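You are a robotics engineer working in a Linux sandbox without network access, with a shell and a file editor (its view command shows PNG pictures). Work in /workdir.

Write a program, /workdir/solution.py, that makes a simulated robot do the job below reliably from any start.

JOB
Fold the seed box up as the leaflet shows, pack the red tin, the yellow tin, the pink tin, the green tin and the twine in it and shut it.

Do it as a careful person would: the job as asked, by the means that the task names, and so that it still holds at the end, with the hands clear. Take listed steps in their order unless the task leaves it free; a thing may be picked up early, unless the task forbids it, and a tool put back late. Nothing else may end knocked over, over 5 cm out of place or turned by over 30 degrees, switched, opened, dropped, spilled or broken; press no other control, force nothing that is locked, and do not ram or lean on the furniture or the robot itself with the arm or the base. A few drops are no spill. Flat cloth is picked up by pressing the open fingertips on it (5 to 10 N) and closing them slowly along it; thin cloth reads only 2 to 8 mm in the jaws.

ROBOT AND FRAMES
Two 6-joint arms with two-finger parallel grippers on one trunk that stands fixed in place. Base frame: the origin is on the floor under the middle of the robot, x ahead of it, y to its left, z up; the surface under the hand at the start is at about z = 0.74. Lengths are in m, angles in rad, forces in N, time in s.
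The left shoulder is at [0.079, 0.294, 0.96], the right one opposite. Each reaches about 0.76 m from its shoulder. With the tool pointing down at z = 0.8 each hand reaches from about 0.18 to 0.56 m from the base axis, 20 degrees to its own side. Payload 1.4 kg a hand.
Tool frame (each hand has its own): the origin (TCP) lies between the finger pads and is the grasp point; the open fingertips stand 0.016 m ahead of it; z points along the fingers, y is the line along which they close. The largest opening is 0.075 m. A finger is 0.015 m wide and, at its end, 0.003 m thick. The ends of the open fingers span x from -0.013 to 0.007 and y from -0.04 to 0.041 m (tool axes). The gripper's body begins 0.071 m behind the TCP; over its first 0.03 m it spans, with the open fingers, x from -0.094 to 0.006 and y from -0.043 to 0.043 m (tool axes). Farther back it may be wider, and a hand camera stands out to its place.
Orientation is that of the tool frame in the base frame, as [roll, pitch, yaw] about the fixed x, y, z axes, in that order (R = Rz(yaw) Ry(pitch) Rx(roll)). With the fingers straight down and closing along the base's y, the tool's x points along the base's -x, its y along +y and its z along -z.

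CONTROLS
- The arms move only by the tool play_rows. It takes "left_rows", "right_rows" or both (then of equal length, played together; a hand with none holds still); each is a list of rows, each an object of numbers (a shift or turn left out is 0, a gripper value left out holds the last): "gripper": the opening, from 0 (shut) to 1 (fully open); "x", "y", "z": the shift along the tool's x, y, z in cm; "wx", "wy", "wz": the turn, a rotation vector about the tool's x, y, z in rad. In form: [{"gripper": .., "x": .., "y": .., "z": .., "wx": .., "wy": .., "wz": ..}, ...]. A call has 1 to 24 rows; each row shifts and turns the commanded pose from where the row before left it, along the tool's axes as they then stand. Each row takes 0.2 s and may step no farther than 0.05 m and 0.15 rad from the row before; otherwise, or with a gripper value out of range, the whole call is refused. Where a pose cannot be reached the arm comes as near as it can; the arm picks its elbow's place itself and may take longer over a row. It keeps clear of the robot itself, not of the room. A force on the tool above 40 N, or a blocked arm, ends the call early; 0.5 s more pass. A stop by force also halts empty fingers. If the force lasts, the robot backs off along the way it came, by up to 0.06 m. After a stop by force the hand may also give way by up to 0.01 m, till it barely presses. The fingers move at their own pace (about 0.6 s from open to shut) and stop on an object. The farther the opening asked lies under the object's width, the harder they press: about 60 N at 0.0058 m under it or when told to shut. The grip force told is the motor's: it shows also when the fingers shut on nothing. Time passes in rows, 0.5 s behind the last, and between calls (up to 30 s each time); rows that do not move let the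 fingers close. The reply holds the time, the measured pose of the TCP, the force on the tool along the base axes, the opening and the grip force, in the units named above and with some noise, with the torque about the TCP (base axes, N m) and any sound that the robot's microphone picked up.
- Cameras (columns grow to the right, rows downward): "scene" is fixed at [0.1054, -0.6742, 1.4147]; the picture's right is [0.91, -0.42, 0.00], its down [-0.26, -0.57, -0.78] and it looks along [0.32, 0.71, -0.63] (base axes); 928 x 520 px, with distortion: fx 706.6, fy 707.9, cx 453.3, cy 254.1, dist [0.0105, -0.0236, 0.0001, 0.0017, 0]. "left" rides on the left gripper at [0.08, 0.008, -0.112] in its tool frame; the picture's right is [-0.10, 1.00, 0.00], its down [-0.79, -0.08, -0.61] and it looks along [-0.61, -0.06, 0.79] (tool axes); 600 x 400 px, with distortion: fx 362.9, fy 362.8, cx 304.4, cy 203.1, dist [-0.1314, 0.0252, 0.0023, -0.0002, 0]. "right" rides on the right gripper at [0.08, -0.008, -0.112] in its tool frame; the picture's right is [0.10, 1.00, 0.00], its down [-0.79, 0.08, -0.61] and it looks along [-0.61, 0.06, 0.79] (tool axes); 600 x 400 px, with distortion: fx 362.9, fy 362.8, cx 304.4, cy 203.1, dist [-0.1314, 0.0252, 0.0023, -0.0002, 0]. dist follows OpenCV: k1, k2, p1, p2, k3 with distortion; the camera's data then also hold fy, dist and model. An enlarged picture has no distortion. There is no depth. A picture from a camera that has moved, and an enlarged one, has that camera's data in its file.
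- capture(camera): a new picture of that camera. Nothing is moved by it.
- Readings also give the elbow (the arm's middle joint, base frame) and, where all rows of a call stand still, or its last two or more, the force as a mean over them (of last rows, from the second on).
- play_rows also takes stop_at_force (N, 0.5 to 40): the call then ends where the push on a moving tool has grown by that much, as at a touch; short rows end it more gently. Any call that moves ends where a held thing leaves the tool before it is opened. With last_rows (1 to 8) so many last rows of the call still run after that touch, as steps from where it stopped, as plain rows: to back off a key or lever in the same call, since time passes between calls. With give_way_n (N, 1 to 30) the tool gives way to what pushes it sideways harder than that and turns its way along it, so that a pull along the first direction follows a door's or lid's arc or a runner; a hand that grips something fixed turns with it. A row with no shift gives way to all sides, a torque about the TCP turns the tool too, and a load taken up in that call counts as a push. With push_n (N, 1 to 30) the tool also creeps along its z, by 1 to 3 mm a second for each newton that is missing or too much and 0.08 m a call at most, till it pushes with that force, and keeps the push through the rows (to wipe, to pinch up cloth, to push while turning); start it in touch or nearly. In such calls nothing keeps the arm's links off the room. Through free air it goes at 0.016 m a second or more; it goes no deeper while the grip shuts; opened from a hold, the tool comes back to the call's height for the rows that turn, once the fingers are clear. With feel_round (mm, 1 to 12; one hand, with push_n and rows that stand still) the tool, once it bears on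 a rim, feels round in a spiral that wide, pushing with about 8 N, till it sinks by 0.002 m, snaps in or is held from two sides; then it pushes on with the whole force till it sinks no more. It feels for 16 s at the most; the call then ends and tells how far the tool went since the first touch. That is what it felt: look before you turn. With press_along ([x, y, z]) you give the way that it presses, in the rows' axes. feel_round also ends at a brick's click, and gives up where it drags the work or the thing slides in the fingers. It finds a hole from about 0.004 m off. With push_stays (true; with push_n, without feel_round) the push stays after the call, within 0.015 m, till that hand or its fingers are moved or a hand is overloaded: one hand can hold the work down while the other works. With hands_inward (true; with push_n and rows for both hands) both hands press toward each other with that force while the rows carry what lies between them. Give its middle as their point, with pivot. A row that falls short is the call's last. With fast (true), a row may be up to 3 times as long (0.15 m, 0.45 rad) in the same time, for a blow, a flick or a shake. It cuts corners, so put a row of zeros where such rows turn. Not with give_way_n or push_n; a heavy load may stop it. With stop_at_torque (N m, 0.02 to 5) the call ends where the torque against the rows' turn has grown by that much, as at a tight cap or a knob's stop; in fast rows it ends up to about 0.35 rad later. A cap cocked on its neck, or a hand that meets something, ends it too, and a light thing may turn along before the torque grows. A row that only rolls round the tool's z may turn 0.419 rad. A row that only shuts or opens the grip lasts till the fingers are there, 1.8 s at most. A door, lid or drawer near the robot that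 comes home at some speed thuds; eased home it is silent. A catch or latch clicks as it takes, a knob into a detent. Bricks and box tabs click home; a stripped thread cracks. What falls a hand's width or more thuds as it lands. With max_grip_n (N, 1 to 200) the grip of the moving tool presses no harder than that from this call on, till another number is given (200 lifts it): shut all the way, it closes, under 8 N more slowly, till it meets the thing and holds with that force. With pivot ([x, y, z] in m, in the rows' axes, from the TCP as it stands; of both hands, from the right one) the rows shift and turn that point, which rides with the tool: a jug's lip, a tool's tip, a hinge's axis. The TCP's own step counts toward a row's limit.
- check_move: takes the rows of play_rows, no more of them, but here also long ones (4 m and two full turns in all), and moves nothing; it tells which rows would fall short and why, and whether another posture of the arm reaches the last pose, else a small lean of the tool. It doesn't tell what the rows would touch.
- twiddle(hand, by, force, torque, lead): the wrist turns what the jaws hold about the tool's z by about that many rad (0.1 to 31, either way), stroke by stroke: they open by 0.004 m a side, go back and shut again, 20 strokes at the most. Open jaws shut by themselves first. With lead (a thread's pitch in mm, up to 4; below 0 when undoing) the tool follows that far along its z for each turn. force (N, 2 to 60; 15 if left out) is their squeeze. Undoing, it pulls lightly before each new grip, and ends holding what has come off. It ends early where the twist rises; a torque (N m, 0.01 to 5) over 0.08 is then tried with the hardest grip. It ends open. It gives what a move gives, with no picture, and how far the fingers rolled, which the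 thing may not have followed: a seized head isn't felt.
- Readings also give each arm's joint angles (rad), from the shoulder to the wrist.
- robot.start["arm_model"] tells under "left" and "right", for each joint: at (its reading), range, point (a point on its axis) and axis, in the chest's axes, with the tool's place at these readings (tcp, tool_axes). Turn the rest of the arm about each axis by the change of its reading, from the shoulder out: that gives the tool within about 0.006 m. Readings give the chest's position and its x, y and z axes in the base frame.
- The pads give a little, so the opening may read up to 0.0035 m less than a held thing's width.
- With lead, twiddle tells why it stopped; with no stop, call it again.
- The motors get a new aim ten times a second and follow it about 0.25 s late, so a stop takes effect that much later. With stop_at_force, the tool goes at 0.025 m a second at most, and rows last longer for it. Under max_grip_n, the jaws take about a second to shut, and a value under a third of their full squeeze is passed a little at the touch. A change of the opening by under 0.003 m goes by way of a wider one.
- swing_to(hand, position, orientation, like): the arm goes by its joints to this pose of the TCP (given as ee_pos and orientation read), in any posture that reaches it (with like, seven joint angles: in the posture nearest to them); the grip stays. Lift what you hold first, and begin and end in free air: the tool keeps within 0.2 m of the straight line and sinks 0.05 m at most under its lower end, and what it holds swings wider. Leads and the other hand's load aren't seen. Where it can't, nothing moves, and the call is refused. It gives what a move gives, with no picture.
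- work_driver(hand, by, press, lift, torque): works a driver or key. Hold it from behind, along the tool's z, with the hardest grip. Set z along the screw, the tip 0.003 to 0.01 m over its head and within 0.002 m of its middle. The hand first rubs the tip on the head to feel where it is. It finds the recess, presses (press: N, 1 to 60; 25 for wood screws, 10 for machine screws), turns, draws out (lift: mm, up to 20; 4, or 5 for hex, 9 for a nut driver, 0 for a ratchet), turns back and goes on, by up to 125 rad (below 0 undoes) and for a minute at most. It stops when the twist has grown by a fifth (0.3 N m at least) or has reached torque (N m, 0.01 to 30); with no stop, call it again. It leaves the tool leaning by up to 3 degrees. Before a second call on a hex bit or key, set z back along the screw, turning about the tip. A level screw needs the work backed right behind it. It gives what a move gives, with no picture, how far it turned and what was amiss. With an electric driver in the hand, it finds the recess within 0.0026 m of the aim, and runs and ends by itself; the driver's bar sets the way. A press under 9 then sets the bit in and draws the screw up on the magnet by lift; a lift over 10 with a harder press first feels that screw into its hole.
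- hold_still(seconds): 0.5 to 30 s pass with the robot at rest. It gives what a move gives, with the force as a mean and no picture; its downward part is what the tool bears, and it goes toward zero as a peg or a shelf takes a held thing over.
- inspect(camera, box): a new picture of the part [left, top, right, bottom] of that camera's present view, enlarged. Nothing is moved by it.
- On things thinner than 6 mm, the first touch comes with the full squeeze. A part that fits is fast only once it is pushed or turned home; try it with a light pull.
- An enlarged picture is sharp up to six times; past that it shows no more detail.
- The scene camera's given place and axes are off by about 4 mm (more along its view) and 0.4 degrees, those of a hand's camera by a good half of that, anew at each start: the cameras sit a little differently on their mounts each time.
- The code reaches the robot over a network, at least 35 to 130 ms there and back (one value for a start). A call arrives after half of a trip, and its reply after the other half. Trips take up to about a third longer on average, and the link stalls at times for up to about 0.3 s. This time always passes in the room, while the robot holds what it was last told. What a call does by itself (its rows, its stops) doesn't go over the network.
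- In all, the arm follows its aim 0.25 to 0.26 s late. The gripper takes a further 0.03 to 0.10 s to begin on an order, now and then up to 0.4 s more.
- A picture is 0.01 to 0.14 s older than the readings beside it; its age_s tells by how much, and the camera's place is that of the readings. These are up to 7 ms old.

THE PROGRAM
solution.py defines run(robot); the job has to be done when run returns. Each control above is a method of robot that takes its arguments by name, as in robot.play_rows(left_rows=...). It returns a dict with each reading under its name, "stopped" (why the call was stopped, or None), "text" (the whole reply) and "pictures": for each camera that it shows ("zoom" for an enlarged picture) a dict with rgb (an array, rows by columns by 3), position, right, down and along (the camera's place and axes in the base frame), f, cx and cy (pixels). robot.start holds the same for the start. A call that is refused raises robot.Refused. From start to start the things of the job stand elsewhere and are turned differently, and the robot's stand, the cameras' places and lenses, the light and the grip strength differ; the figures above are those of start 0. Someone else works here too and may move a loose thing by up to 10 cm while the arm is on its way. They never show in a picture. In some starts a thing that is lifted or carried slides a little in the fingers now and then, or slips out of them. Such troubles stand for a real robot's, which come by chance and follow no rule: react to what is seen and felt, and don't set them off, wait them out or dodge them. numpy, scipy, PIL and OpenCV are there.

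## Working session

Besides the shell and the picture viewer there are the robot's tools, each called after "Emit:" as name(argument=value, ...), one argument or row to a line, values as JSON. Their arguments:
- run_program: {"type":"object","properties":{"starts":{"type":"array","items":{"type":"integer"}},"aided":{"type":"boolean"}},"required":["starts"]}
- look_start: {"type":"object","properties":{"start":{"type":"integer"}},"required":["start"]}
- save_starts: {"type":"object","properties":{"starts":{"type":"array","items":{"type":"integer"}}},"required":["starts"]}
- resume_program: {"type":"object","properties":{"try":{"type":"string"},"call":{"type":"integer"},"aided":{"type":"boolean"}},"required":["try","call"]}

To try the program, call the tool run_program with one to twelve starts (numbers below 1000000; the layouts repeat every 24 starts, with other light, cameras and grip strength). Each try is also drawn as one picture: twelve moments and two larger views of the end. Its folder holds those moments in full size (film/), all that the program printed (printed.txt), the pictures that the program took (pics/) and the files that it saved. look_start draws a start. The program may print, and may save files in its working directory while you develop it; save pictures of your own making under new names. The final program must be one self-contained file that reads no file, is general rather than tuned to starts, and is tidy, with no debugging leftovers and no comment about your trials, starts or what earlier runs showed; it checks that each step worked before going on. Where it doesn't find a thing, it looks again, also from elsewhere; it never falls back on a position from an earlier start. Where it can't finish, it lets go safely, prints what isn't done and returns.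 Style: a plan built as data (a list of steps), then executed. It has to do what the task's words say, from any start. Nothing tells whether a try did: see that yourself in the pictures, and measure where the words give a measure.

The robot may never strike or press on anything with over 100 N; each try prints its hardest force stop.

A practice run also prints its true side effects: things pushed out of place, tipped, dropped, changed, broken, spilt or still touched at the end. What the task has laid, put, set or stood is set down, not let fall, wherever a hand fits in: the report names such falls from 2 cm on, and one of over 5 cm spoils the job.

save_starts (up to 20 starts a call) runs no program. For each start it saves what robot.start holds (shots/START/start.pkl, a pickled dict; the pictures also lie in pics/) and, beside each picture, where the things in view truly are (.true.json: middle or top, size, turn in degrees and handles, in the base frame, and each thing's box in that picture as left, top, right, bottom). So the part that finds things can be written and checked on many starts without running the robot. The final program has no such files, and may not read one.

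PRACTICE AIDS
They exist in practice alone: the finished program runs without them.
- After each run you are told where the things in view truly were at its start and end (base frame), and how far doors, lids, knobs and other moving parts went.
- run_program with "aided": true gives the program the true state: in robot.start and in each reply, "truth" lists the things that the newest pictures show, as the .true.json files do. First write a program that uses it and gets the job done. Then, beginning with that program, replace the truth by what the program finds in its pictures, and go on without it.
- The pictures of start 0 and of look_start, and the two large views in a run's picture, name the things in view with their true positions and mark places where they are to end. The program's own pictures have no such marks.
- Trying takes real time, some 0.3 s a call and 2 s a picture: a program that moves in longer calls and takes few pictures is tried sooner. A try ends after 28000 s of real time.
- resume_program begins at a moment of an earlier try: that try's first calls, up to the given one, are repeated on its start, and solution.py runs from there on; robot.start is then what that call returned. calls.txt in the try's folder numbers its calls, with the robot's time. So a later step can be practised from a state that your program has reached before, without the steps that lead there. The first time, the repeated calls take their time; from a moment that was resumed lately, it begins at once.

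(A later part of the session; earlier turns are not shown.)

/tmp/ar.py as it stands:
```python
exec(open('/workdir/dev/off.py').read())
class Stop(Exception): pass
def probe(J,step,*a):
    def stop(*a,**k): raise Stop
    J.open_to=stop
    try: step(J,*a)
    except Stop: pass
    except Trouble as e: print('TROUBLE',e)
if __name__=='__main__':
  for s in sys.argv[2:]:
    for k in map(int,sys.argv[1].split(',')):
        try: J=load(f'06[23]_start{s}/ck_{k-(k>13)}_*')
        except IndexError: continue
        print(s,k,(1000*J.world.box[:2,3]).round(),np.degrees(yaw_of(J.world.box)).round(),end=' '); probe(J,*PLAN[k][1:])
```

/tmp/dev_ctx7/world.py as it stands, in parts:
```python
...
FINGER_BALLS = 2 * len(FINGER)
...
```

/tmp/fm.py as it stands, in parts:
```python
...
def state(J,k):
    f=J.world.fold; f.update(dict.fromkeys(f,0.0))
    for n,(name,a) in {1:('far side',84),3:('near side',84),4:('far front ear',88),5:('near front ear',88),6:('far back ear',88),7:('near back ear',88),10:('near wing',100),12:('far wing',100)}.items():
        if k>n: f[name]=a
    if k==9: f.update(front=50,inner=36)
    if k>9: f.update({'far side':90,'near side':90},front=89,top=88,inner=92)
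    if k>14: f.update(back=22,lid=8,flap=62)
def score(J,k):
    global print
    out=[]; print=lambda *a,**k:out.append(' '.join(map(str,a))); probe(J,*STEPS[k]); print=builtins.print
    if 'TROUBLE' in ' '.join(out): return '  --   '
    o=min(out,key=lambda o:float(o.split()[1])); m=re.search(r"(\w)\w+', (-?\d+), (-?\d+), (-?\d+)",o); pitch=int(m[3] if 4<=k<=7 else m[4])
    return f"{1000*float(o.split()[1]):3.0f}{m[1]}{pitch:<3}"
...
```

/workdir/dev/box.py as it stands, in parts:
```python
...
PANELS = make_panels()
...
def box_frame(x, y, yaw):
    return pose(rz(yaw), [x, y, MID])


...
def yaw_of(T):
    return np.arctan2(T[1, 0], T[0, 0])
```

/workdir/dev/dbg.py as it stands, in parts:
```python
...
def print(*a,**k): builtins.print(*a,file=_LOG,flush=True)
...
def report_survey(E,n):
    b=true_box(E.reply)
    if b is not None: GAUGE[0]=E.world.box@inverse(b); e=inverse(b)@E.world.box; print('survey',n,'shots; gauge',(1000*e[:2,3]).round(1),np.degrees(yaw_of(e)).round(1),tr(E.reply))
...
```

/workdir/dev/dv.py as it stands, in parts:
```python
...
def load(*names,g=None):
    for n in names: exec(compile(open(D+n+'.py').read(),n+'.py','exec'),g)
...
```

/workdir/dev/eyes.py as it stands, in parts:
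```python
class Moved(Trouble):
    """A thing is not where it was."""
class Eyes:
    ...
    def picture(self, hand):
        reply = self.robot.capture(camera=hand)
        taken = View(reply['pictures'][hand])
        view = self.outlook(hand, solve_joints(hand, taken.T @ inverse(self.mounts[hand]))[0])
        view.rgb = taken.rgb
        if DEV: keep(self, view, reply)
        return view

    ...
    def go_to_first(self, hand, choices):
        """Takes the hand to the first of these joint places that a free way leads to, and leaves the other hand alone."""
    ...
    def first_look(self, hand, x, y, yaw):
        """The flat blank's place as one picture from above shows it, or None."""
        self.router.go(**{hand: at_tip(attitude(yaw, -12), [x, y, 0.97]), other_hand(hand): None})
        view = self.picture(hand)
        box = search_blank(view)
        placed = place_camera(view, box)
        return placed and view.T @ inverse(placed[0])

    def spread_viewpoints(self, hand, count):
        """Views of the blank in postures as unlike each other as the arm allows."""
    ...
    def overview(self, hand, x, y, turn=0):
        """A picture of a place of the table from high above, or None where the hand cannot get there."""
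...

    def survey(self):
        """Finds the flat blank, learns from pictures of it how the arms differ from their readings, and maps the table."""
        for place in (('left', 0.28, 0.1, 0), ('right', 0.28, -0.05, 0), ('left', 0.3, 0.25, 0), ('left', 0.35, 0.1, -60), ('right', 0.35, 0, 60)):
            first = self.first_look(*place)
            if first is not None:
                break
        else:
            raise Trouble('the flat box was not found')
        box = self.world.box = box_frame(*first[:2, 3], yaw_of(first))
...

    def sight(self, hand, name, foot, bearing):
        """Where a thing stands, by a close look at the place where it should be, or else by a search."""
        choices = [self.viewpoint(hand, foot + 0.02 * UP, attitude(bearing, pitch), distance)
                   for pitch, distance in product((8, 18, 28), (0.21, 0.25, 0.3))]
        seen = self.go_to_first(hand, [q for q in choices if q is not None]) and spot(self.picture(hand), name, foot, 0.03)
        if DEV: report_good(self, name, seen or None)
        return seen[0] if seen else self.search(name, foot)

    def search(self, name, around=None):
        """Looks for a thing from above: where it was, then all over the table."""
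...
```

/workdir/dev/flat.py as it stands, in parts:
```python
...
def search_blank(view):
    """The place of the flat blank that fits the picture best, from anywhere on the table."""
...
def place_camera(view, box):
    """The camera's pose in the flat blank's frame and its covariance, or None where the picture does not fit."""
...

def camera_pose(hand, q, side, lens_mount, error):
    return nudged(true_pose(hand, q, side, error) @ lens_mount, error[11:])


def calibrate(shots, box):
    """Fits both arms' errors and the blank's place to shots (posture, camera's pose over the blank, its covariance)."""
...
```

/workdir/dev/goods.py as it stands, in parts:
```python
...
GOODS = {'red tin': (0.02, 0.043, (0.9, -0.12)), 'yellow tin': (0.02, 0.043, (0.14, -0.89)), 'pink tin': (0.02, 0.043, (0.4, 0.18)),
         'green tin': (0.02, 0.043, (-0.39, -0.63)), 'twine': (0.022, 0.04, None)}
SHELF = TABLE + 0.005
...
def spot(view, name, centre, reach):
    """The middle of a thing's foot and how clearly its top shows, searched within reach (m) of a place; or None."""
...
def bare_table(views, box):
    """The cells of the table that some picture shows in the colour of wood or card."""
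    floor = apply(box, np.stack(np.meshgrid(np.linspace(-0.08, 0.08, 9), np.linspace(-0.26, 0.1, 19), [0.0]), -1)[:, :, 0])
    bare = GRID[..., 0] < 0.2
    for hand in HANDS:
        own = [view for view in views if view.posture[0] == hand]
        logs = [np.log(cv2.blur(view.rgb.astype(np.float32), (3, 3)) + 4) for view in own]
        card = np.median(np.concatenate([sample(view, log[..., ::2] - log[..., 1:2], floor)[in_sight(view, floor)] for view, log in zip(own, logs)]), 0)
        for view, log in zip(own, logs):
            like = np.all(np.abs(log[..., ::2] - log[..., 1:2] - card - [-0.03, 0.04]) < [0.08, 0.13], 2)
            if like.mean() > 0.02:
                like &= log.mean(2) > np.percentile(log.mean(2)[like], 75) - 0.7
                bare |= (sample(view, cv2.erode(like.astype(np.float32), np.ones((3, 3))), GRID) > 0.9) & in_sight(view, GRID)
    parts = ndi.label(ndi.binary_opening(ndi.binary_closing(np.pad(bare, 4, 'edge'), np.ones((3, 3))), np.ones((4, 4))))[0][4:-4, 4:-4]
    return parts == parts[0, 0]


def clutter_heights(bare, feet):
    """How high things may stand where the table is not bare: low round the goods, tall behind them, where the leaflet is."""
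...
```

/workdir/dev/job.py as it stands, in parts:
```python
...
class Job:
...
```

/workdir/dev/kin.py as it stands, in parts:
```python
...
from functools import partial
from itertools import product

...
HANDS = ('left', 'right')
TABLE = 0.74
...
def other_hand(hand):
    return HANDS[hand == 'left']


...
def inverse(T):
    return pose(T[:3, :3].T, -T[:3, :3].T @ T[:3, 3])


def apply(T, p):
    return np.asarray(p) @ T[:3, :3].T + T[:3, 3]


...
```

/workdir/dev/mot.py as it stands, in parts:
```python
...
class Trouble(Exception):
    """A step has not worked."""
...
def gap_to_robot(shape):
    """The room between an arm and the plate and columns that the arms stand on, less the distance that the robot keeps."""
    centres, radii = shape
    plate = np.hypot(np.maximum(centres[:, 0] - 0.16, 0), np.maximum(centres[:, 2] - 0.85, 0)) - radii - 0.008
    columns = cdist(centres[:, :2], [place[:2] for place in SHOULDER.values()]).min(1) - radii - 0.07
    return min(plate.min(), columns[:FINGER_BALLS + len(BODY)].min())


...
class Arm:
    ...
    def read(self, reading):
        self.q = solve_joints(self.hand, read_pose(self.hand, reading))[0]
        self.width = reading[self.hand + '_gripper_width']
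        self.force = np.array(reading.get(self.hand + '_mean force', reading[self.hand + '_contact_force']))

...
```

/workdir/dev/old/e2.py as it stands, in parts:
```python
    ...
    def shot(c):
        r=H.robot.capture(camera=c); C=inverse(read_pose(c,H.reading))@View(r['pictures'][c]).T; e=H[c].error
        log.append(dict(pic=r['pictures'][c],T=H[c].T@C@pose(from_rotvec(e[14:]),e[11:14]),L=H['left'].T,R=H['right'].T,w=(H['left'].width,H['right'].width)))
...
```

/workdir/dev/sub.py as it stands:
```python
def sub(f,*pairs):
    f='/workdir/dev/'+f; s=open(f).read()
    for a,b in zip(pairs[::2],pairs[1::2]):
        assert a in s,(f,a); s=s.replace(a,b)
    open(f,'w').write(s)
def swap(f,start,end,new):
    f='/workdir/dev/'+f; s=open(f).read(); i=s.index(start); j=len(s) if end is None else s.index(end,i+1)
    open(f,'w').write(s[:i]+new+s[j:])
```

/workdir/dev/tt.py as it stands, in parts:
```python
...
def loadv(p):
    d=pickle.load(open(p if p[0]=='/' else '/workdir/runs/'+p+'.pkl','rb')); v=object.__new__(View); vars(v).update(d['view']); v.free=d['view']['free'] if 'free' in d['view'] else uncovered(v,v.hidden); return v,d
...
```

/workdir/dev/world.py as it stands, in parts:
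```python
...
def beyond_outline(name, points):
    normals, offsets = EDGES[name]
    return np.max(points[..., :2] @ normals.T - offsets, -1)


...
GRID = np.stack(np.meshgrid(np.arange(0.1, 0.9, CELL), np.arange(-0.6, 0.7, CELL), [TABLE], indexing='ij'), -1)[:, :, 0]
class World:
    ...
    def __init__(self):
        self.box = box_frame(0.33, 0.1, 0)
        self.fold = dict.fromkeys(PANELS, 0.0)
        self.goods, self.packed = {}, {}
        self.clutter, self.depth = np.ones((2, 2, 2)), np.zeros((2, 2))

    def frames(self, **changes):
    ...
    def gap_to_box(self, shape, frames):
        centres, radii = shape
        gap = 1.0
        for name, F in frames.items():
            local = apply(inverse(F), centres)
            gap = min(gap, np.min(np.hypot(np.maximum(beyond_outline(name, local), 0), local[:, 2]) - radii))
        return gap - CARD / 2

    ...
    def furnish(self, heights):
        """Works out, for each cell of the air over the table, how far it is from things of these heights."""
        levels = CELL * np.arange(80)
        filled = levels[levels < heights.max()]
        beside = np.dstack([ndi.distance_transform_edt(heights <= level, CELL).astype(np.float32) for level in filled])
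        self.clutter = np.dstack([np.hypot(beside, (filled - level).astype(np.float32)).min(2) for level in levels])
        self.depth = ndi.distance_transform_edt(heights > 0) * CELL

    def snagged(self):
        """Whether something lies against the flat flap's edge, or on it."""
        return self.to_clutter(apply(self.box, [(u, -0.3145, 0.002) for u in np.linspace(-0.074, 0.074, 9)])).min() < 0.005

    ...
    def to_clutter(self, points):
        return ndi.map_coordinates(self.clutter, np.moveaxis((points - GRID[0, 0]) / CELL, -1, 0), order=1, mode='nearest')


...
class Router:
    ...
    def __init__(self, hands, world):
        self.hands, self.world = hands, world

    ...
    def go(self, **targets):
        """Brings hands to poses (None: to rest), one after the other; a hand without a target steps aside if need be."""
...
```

```bash
cd /workdir; cat > /tmp/fw.py <<'E'
exec(open('/tmp/fm.py').read().split("\nif __name__")[0])
J=load('063_start34/ck_1_*'); J.world.clutter=np.ones((2,2,2))
for h in HANDS: J.hands[h].error*=0
k=int(sys.argv[1]); other='near wing' if k==12 else 'far wing'
old=Job.creases
Job.creases=lambda s,n,a,p=None,f=(1,-1): old(s,n,a,(0,),f)
for up in (100,0):
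    state(J,k); J.world.fold[other]=up; print('step',k,other,up,'pitch 0 only; y=90,160,230,300 yaw -20,-10,0,10')
    for x in {12:(0.3,0.335,0.375),10:(0.375,0.42)}[k]:
        row=[]
        for y in (0.09,0.16,0.23,0.3):
            for yaw in (-20,-10,0,10) if k==12 else (-10,0,10,20):
                J.world.box=box_frame(x,y,np.radians(yaw)); row.append(score(J,k))
            row.append('|')
        print(f'{1000*x:.0f}',''.join(row),flush=True)
E
export OMP_NUM_THREADS=1; time (python3 /tmp/fw.py 12 > /tmp/a.txt & python3 /tmp/fw.py 10 > /tmp/b.txt; wait); cat /tmp/a.txt /tmp/b.txt
```

```text
step 12 near wing 100 pitch 0 only; y=90,160,230,300 yaw -20,-10,0,10
300   --     --   -13r0    3r0  |  --     --     --     4r0  |  --     --     --    -5l0  |  --     --     --     --   |
335   --     --     3r0    3r0  |  --     --     --     3r0  |  --     --     --     --   |  --   -12l0    --   -10l0  |
375   --     --     2r0    3r0  |-18l0   -5r0    --     --   |-17l0   -2l0    --     --   |-17l0   -2l0   -3l0    --   |
step 12 near wing 0 pitch 0 only; y=90,160,230,300 yaw -20,-10,0,10
300   --     --   -13r0    5r0  |  --     --     --     4r0  |  --     --     --    -5l0  |  --     --     --     --   |
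335   --     --     3r0   13r0  |  --     --     --    10r0  |  --     --     --     --   |  --   -12l0    --    -9l0  |
375   --     --     6r0    6r0  |-18l0   -5r0  -10r0    --   |-17l0   -2l0    --     --   |-17l0    2l0   -3l0    --   |
step 10 far wing 100 pitch 0 only; y=90,160,230,300 yaw -20,-10,0,10
375   --     --     5r0    6r0  |  --     --    -1r0    8r0  |  --     --     --     8r0  |  --     --     --     --   |
420   --    -6r0   -2r0   -3r0  |  --     --     3r0    4r0  |  --     --     --     --   |  4l0    --     --     --   |
step 10 far wing 0 pitch 0 only; y=90,160,230,300 yaw -20,-10,0,10
375   --     --    11r0   11r0  |  --    -7r0    0r0   14r0  |  --    -6r0   -7r0   12r0  |  --     --     --     --   |
420   --    -6r0   -2r0    1r0  |  --     --     3r0    9r0  |  --     --     --     --   |  5l0    --     --     --   |
real	2m12.083s
user	3m34.029s
sys	0m0.177s
```

```bash
cd /workdir; cat > /tmp/dg.py <<'E'
import re,glob,sys,numpy as np
rows=[]
for d in sorted(sum([glob.glob(f'/workdir/runs/{p}_start*') for p in sys.argv[1:]],[])):
    L=open(d+'/log.txt').read().split('\n'); box=None; cur=None
    for l in L:
        m=re.search(r'gauge \[ *(\S+) +(\S+?) *\] (\S+)',l)
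        if m: g=np.array(list(map(float,m.groups())))
        m=re.search(r'box (\d+) (-?\d+) (-?\d+)',l)
        if m: box=np.array(list(map(int,m.groups())))+g
        m=re.match(r'place \[ *(\S+) +(\S+?) *\] (\S+)',l)
        if m: cur=[np.array(list(map(float,m.groups()))),box,0]
        if cur and l.startswith('['): cur[2]+=1
        if cur and l.startswith(('arrange','--','TROUBLE')):
            if cur[2]>2: rows.append(np.r_[cur[0]-cur[1],box-cur[0]])
            cur=None
R=np.array(rows); np.set_printoptions(precision=2,suppress=True); print(len(R),'mean',R[:,3:].mean(0),'sd',R[:,3:].std(0),'max',np.abs(R[:,3:]).max(0))
print(np.linalg.lstsq(np.c_[np.tanh(R[:,:3]/[20,20,4]),np.ones(len(R))],R[:,3:],rcond=None)[0])
E
python3 /tmp/dg.py 06[2367]
```

```text
144 mean [ 0.66 -3.75 -0.65] sd [ 7.57 18.92  4.  ] max [ 33.9 117.3  21.4]
[[-5.87  2.65  0.8 ]
 [ 1.79 -7.96 -1.82]
 [ 0.76 -4.33 -1.24]
 [ 0.95 -1.22 -0.04]]
```

```bash
cd /workdir; cat >> /tmp/dg.py <<'E'
print(np.percentile(np.abs(R[:,3:]),[50,80,90,95],axis=0))
for r in R:
    if np.abs(r[3:5]).max()>12 or abs(r[5])>4: print(r.round().astype(int),end=' ')
E
python3 /tmp/dg.py 06[67]
```

```text
65 mean [-0.2   0.77  0.14] sd [ 5.03 11.88  1.05] max [22.6 78.2  5.6]
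[[-2.73 -1.1  -0.08]
 [ 0.63  1.29  0.07]
 [-0.74 -3.71 -0.48]
 [ 0.31  1.17  0.2 ]]
[[1.8  3.3  0.4 ]
 [3.7  6.12 0.7 ]
 [4.7  8.76 1.06]
 [8.78 9.98 1.1 ]]
[105 -16  -6 -15  -9   1] [-5 -2 -1 23 43  5] [ 0 17 -7 20 78  6] 
```

```bash
cd /workdir; python3 - <<'E'
exec(open('dev/sub.py').read())
sub('goods.py',"    bare = GRID[..., 0] < 0.2\n","    bare = np.zeros(GRID.shape[:2], bool)\n",
"    return parts == parts[0, 0]\n",
'''    return parts == np.bincount(parts[parts > 0]).argmax()


def table_edge(bare, box):
    """How far ahead of the robot the table begins, by its nearest bare cells beside the blank."""
    nearest = GRID[bare.argmax(0), np.arange(bare.shape[1])][bare.any(0)]
    beside = np.min([beyond_outline(name, apply(inverse(box), nearest)) for name in PANELS], 0) > 0.015
    return np.percentile(nearest[beside, 0], 20)
''')
sub('flat.py','def camera_pose(','''def locate_blank(view):
    """The flat blank's x, y and turn as this one picture shows them, or None."""
    placed = place_camera(view, search_blank(view))
    if placed:
        box = view.T @ inverse(placed[0])
        return (*box[:2, 3], yaw_of(box))
    return None


def camera_pose(''')
sub('eyes.py',"""        view = self.picture(hand)
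        box = search_blank(view)
        placed = place_camera(view, box)
        return placed and view.T @ inverse(placed[0])
""","""        return locate_blank(self.picture(hand))
""")
swap('eyes.py','    def survey(self):','    def sight(','''    def learn_errors(self, views):
        """Fits the blank's place and the arms' errors to the pictures, beginning with where each hand by itself sees the blank."""
        places = {}
        for hand in HANDS:
            found = list(islice(filter(None, (locate_blank(view) for view in views if view.posture[0] == hand)), 3))
            places[hand] = box_frame(*np.median(found, 0)) if len(found) == 3 else self.world.box
        for least in (2, 5):
            shots = [(view.posture, *placed) for view in views for placed in [place_camera(view, places[view.posture[0]])] if placed]
            if min(sum(shot[0][0] == hand for shot in shots) for hand in HANDS) < least:
                raise Trouble('too few pictures show the flat box')
            errors, self.world.box = calibrate(shots, self.world.box)
            places = dict.fromkeys(HANDS, self.world.box)
            for view in views:
                view.T = camera_pose(*view.posture, errors[view.posture[0]])
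        for hand in HANDS:
            self.hands[hand].error = errors[hand]

    def map_table(self, views):
        """Finds the goods, the table's edge and whatever else stands on the table."""
        world = self.world
        for name in GOODS:
            sightings = list(filter(None, [spot(view, name, (0.6, 0.03, SHELF), 0.36) for view in views[9:]]))
            world.goods[name] = max(sightings, key=lambda s: s[1])[0] if sightings else self.search(name)
        bare = bare_table(views, world.box)
        world.edge = table_edge(bare, world.box)
        heights = clutter_heights(bare | (GRID[..., 0] < max(world.edge + 0.015, 0.2)), np.array(list(world.goods.values())))
        world.furnish(heights)
        if world.snagged():
            towed = np.all(np.abs(apply(inverse(world.box), GRID)[..., :2] - [0, -0.3]) < [0.11, 0.025], -1)
            world.furnish(np.maximum(heights, 0.01 * towed))

    def survey(self):
        """Finds the flat blank, learns from pictures of it how the arms differ from their readings, and maps the table."""
        for place in (('left', 0.28, 0.1, 0), ('right', 0.28, -0.05, 0), ('left', 0.3, 0.25, 0), ('left', 0.35, 0.1, -60), ('right', 0.35, 0, 60)):
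            first = self.first_look(*place)
            if first:
                break
        else:
            raise Trouble('the flat box was not found')
        self.world.box = box_frame(*first)
        views, around = [], {'left': ((0.66, 0.05), (0.66, 0.28), (0.45, 0.45)), 'right': ((0.66, 0.0), (0.64, -0.2), (0.42, -0.3))}
        for hand in HANDS[::-1]:
            self.router.go(**{other_hand(hand): None})
            views += [self.picture(hand) for q in self.spread_viewpoints(hand, 9) if self.go_to_first(hand, [q])]
            views += filter(None, [self.overview(hand, *spot) for spot in around[hand]])
        last = self.first_look(*place)
        if not last or np.any(np.abs(np.subtract(last, first)) > [0.005, 0.005, 0.03]):
            raise Moved('the flat box has shifted')
        self.learn_errors(views)
        self.map_table(views)
        if DEV: report_survey(self, self.world.edge)

''')
sub('kin.py','from itertools import product','from itertools import islice, product')
sub('world.py',"""        self.clutter, self.depth = np.ones((2, 2, 2)), np.zeros((2, 2))
""","""        self.clutter, self.depth, self.edge = np.ones((2, 2, 2)), np.zeros((2, 2)), 0.0
""","""        centres, radii = shape
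        table = (centres[:, 2] - radii)[FINGER_BALLS:] - TABLE
        return min(gap_to_robot(shape), table.min(), np.min((self.to_clutter(centres) - radii)[FINGER_BALLS * picking:]))
""",'''        """The room from the robot, the table and the clutter; fingertips that bear on the table need room from its edge."""
        centres, radii = shape
        heights = centres[:, 2] - radii - TABLE
        brink = np.min(centres[heights < 0.006, 0], initial=1) - self.edge - 0.008
        return min(gap_to_robot(shape), heights[FINGER_BALLS:].min(), brink, np.min((self.to_clutter(centres) - radii)[FINGER_BALLS * picking:]))
''')
E
dev/mk d1; mkdir -p /workdir/dev/sv; cat > dev/resurvey.py <<'E'
exec(open('/workdir/dev/tt.py').read())
import time
for run in sys.argv[1:]:
    s=int(run.split('start')[1]); J=load('069_start13/ck_1_*'); J.world.__init__(); t=time.process_time()
    V=[loadv(f'{run}/v{k:03}') for k in range(26) if os.path.exists(f'/workdir/runs/{run}/v{k:03}.pkl')]
    V=[x for x in V if not np.any(x[1]['errors']['left'])]
    first=locate_blank(V[0][0])
    if not first: print(run,'first fails'); V=V[1:]; first=locate_blank(V[0][0])
    J.world.box=box_frame(*first); views=[v for v,d in V[1:-1]]; out=[]
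    print=lambda *a,**k:out.append(a[-1]); J.eyes.search=lambda n:(builtins.print('NOT SEEN',n),np.array([.6,0,SHELF]))[1]
    try: J.eyes.learn_errors(views); J.eyes.map_table(views)
    except Trouble as e: print=builtins.print; print(run,e); continue
    print=builtins.print; tb=[d['true_box'] for v,d in V if d['true_box'] is not None][0]; G=J.world.box@inverse(tb); e=inverse(tb)@J.world.box
    T={t['name']:t for v,d in V for t in d['truth']}
    ge=max(np.linalg.norm((J.world.goods[n]-apply(G,T[n]['centre']))[:2]) for n in GOODS)
    print(run,[len(o) for o in out],'res',np.median(out[-1]),max(out[-1]),'gauge',(1000*e[:2,3]).round(),np.degrees(yaw_of(e)).round(1),'edge',round(1000*J.world.edge),'true',round(1000*T['hand towel']['centre'][0]-195),'goods',round(1000*ge),'snag',J.world.snagged(),'cpu',round(time.process_time()-t),flush=True)
    pickle.dump(dict(errors={h:J.hands[h].error for h in HANDS},world={**vars(J.world),'clutter':J.world.clutter.astype(np.float16)}),open(f'/workdir/dev/sv/{s}.pkl','wb'))
E
export OMP_NUM_THREADS=1; time (python3 dev/resurvey.py 069_start{13,14,15,17,18,19,20,21} 067_start{58,59} > /tmp/a.txt 2>&1 & python3 dev/resurvey.py 067_start{48..57} > /tmp/b.txt 2>&1; wait); cat /tmp/a.txt /tmp/b.txt; grep -h "^survey" runs/067_start*/log.txt | cut -c1-50
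```

```text
069_start13 [18, 22] res 2.0 12 gauge [-8. 10.] 2.3 edge 240 true 245 goods 4 snag False cpu 41
069_start14 [23, 23] res 3.0 5 gauge [ 2. -6.] -0.8 edge 245 true 245 goods 5 snag False cpu 39
069_start15 [17, 19] res 2.0 5 gauge [ -6. -10.] -2.0 edge 135 true 145 goods 5 snag True cpu 40
069_start17 [19, 19] res 2.0 4 gauge [ 4. -3.] -0.2 edge 155 true 145 goods 2 snag False cpu 37
069_start18 [15, 18] res 2.0 3 gauge [ 0. -2.] -0.3 edge 150 true 145 goods 6 snag False cpu 42
069_start19 [15, 19] res 3.0 6 gauge [-14.   4.] -0.3 edge 135 true 145 goods 4 snag False cpu 45
069_start20 [18, 19] res 1.0 5 gauge [-11.  -1.] 0.4 edge 140 true 145 goods 5 snag False cpu 38
069_start21 [20, 20] res 2.0 6 gauge [ 6. -5.] -0.8 edge 200 true 195 goods 3 snag False cpu 42
067_start58 [17, 21] res 3.0 9 gauge [-12.   2.] 0.5 edge 185 true 195 goods 3 snag False cpu 42
067_start59 [19, 19] res 2.0 5 gauge [ 3. -2.] 0.0 edge 155 true 145 goods 7 snag False cpu 38
067_start48 [18, 19] res 2.0 5 gauge [-2.  2.] 0.4 edge 145 true 145 goods 7 snag True cpu 38
067_start49 [16, 19] res 2.0 5 gauge [9. 1.] -0.9 edge 160 true 145 goods 6 snag False cpu 36
067_start50 [19, 19] res 2.0 4 gauge [1. 1.] -0.1 edge 155 true 145 goods 6 snag False cpu 36
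067_start51 [19, 19] res 2.0 5 gauge [-5. -1.] 0.1 edge 145 true 145 goods 9 snag True cpu 39
067_start52 [19, 19] res 2.0 6 gauge [ 6. -3.] 0.5 edge 160 true 145 goods 3 snag False cpu 40
067_start53 [19, 19] res 2.0 3 gauge [-1. -2.] 0.7 edge 200 true 195 goods 6 snag False cpu 41
067_start54 [20, 20] res 2.0 7 gauge [-3.  1.] -0.2 edge 150 true 145 goods 3 snag False cpu 40
067_start55 [19, 19] res 2.0 3 gauge [-3. -5.] -0.0 edge 150 true 145 goods 5 snag False cpu 41
067_start56 [18, 20] res 2.0 3 gauge [-11.   1.] 0.0 edge 190 true 195 goods 5 snag False cpu 44
067_start57 [19, 19] res 2.0 4 gauge [-19.  16.] 3.6 edge 125 true 145 goods 5 snag False cpu 37
survey 19 shots; gauge [-2.4  1.9] 0.5 box 290 97 
survey 17 shots; gauge [ 5.4 -0.3] -0.2 box 329 24
survey 18 shots; gauge [2.9 0.5] -0.4 box 314 3 -2
survey 19 shots; gauge [-4.6 -7.4] -1.3 box 305 -9
survey 19 shots; gauge [ 6.3 -2.9] 0.5 box 357 262
survey 19 shots; gauge [-0.7 -1.7] 0.7 box 358 67 
survey 20 shots; gauge [-6.8  5.7] 1.3 box 344 137
survey 19 shots; gauge [-3.3 -4.7] -0.1 box 295 17
survey 18 shots; gauge [-11.5   0.4] 0.1 box 339 1
survey 18 shots; gauge [-19.7  16.3] 4.4 box 298 2
survey 17 shots; gauge [-8.3  0.2] 0.7 box 392 126
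survey 19 shots; gauge [ 3.5 -1.6] 0.0 box 331 62 
real	6m48.706s
user	12m47.872s
sys	0m30.273s
```

```bash
cd /workdir; ls dev; wc -c dev/*.py; cat dev/plan.py dev/main.py
```

```text
box.py
cam.py
d1.py
d2.py
d3.py
d4.py
d5.py
d6.py
dbg.py
dry.py
drysum.py
dv.py
eyes.py
fake.py
fakehook.py
fin.py
flat.py
g1.py
goods.py
job.py
kin.py
lg
main.py
maps.pkl
mk
mon.py
mot.py
off.py
old
p1.py
p2.py
p3.py
p4.py
p5.py
p6.py
plan.py
reg.py
resurvey.py
scan.py
sm
st.py
sub.py
sv
track.py
tt.py
world.py
  2444 dev/box.py
  1579 dev/cam.py
    36 dev/d1.py
  2736 dev/d2.py
    63 dev/d3.py
  1753 dev/d4.py
  2105 dev/d5.py
    46 dev/d6.py
  6028 dev/dbg.py
  1286 dev/dry.py
   631 dev/drysum.py
  1997 dev/dv.py
 11988 dev/eyes.py
  1778 dev/fake.py
   743 dev/fakehook.py
   477 dev/fin.py
  8987 dev/flat.py
  1270 dev/g1.py
  5467 dev/goods.py
 53203 dev/job.py
  3872 dev/kin.py
   909 dev/main.py
   708 dev/mon.py
 12765 dev/mot.py
   596 dev/off.py
  1309 dev/p1.py
  1476 dev/p2.py
  1878 dev/p3.py
  2313 dev/p4.py
   823 dev/p5.py
  1314 dev/p6.py
   820 dev/plan.py
  1210 dev/reg.py
  1561 dev/resurvey.py
  1101 dev/scan.py
  1154 dev/st.py
   349 dev/sub.py
 15663 dev/track.py
   854 dev/tt.py
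  7520 dev/world.py
162812 total
PLAN = [
    ('find the flat box and the goods', Job.survey),
    ('far side up', Job.side, 'far side'),
    ('slide the box to where its walls can be folded', Job.place, 'walls'),
    ('near side up', Job.side, 'near side'),
    *[(name + ' in', Job.ear, name) for name in ('far front ear', 'near front ear', 'far back ear', 'near back ear')],
    ('front wall up', Job.front),
    ('inner wall rolled over the ears', Job.roll),
    ('near wing up', Job.wing, 'near wing'),
    ('slide the box to where its far wing can be folded', Job.place, 'wing'),
    ('far wing up', Job.wing, 'far wing'),
    ('slide the box to where its flap can be folded', Job.place, 'flap', 0.006),
    ('lid flap up', Job.flap),
    *[('pack the ' + name, Job.pack, name) for name in GOODS],
    ('lid over and flap tucked in', Job.shut),
]
TRIES = 6


def carry_out(job, title, step, *arguments):
    """Tries a step till it has worked, and tells whether it has; a thing that has been moved counts as half a failure."""
    failures, job.setbacks = 0, 0
    while failures < TRIES:
        try:
            if job.setbacks:
                job.recover()
            step(job, *arguments)
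            return True
        except (Trouble, job.robot.Refused, ValueError, IndexError) as trouble:
            print(f'{title}: {trouble}')
            failures += 0.5 if isinstance(trouble, Moved) else 1
            job.setbacks += 1
    return False


def run(robot):
    job, undone = Job(robot), list(PLAN)
    try:
        while undone and carry_out(job, *undone[0]):
            undone.pop(0)
    finally:
        job.leave()
        print('Not done: ' + '; '.join(title for title, *_ in undone) if undone else 'The box is folded, packed and shut.')
```

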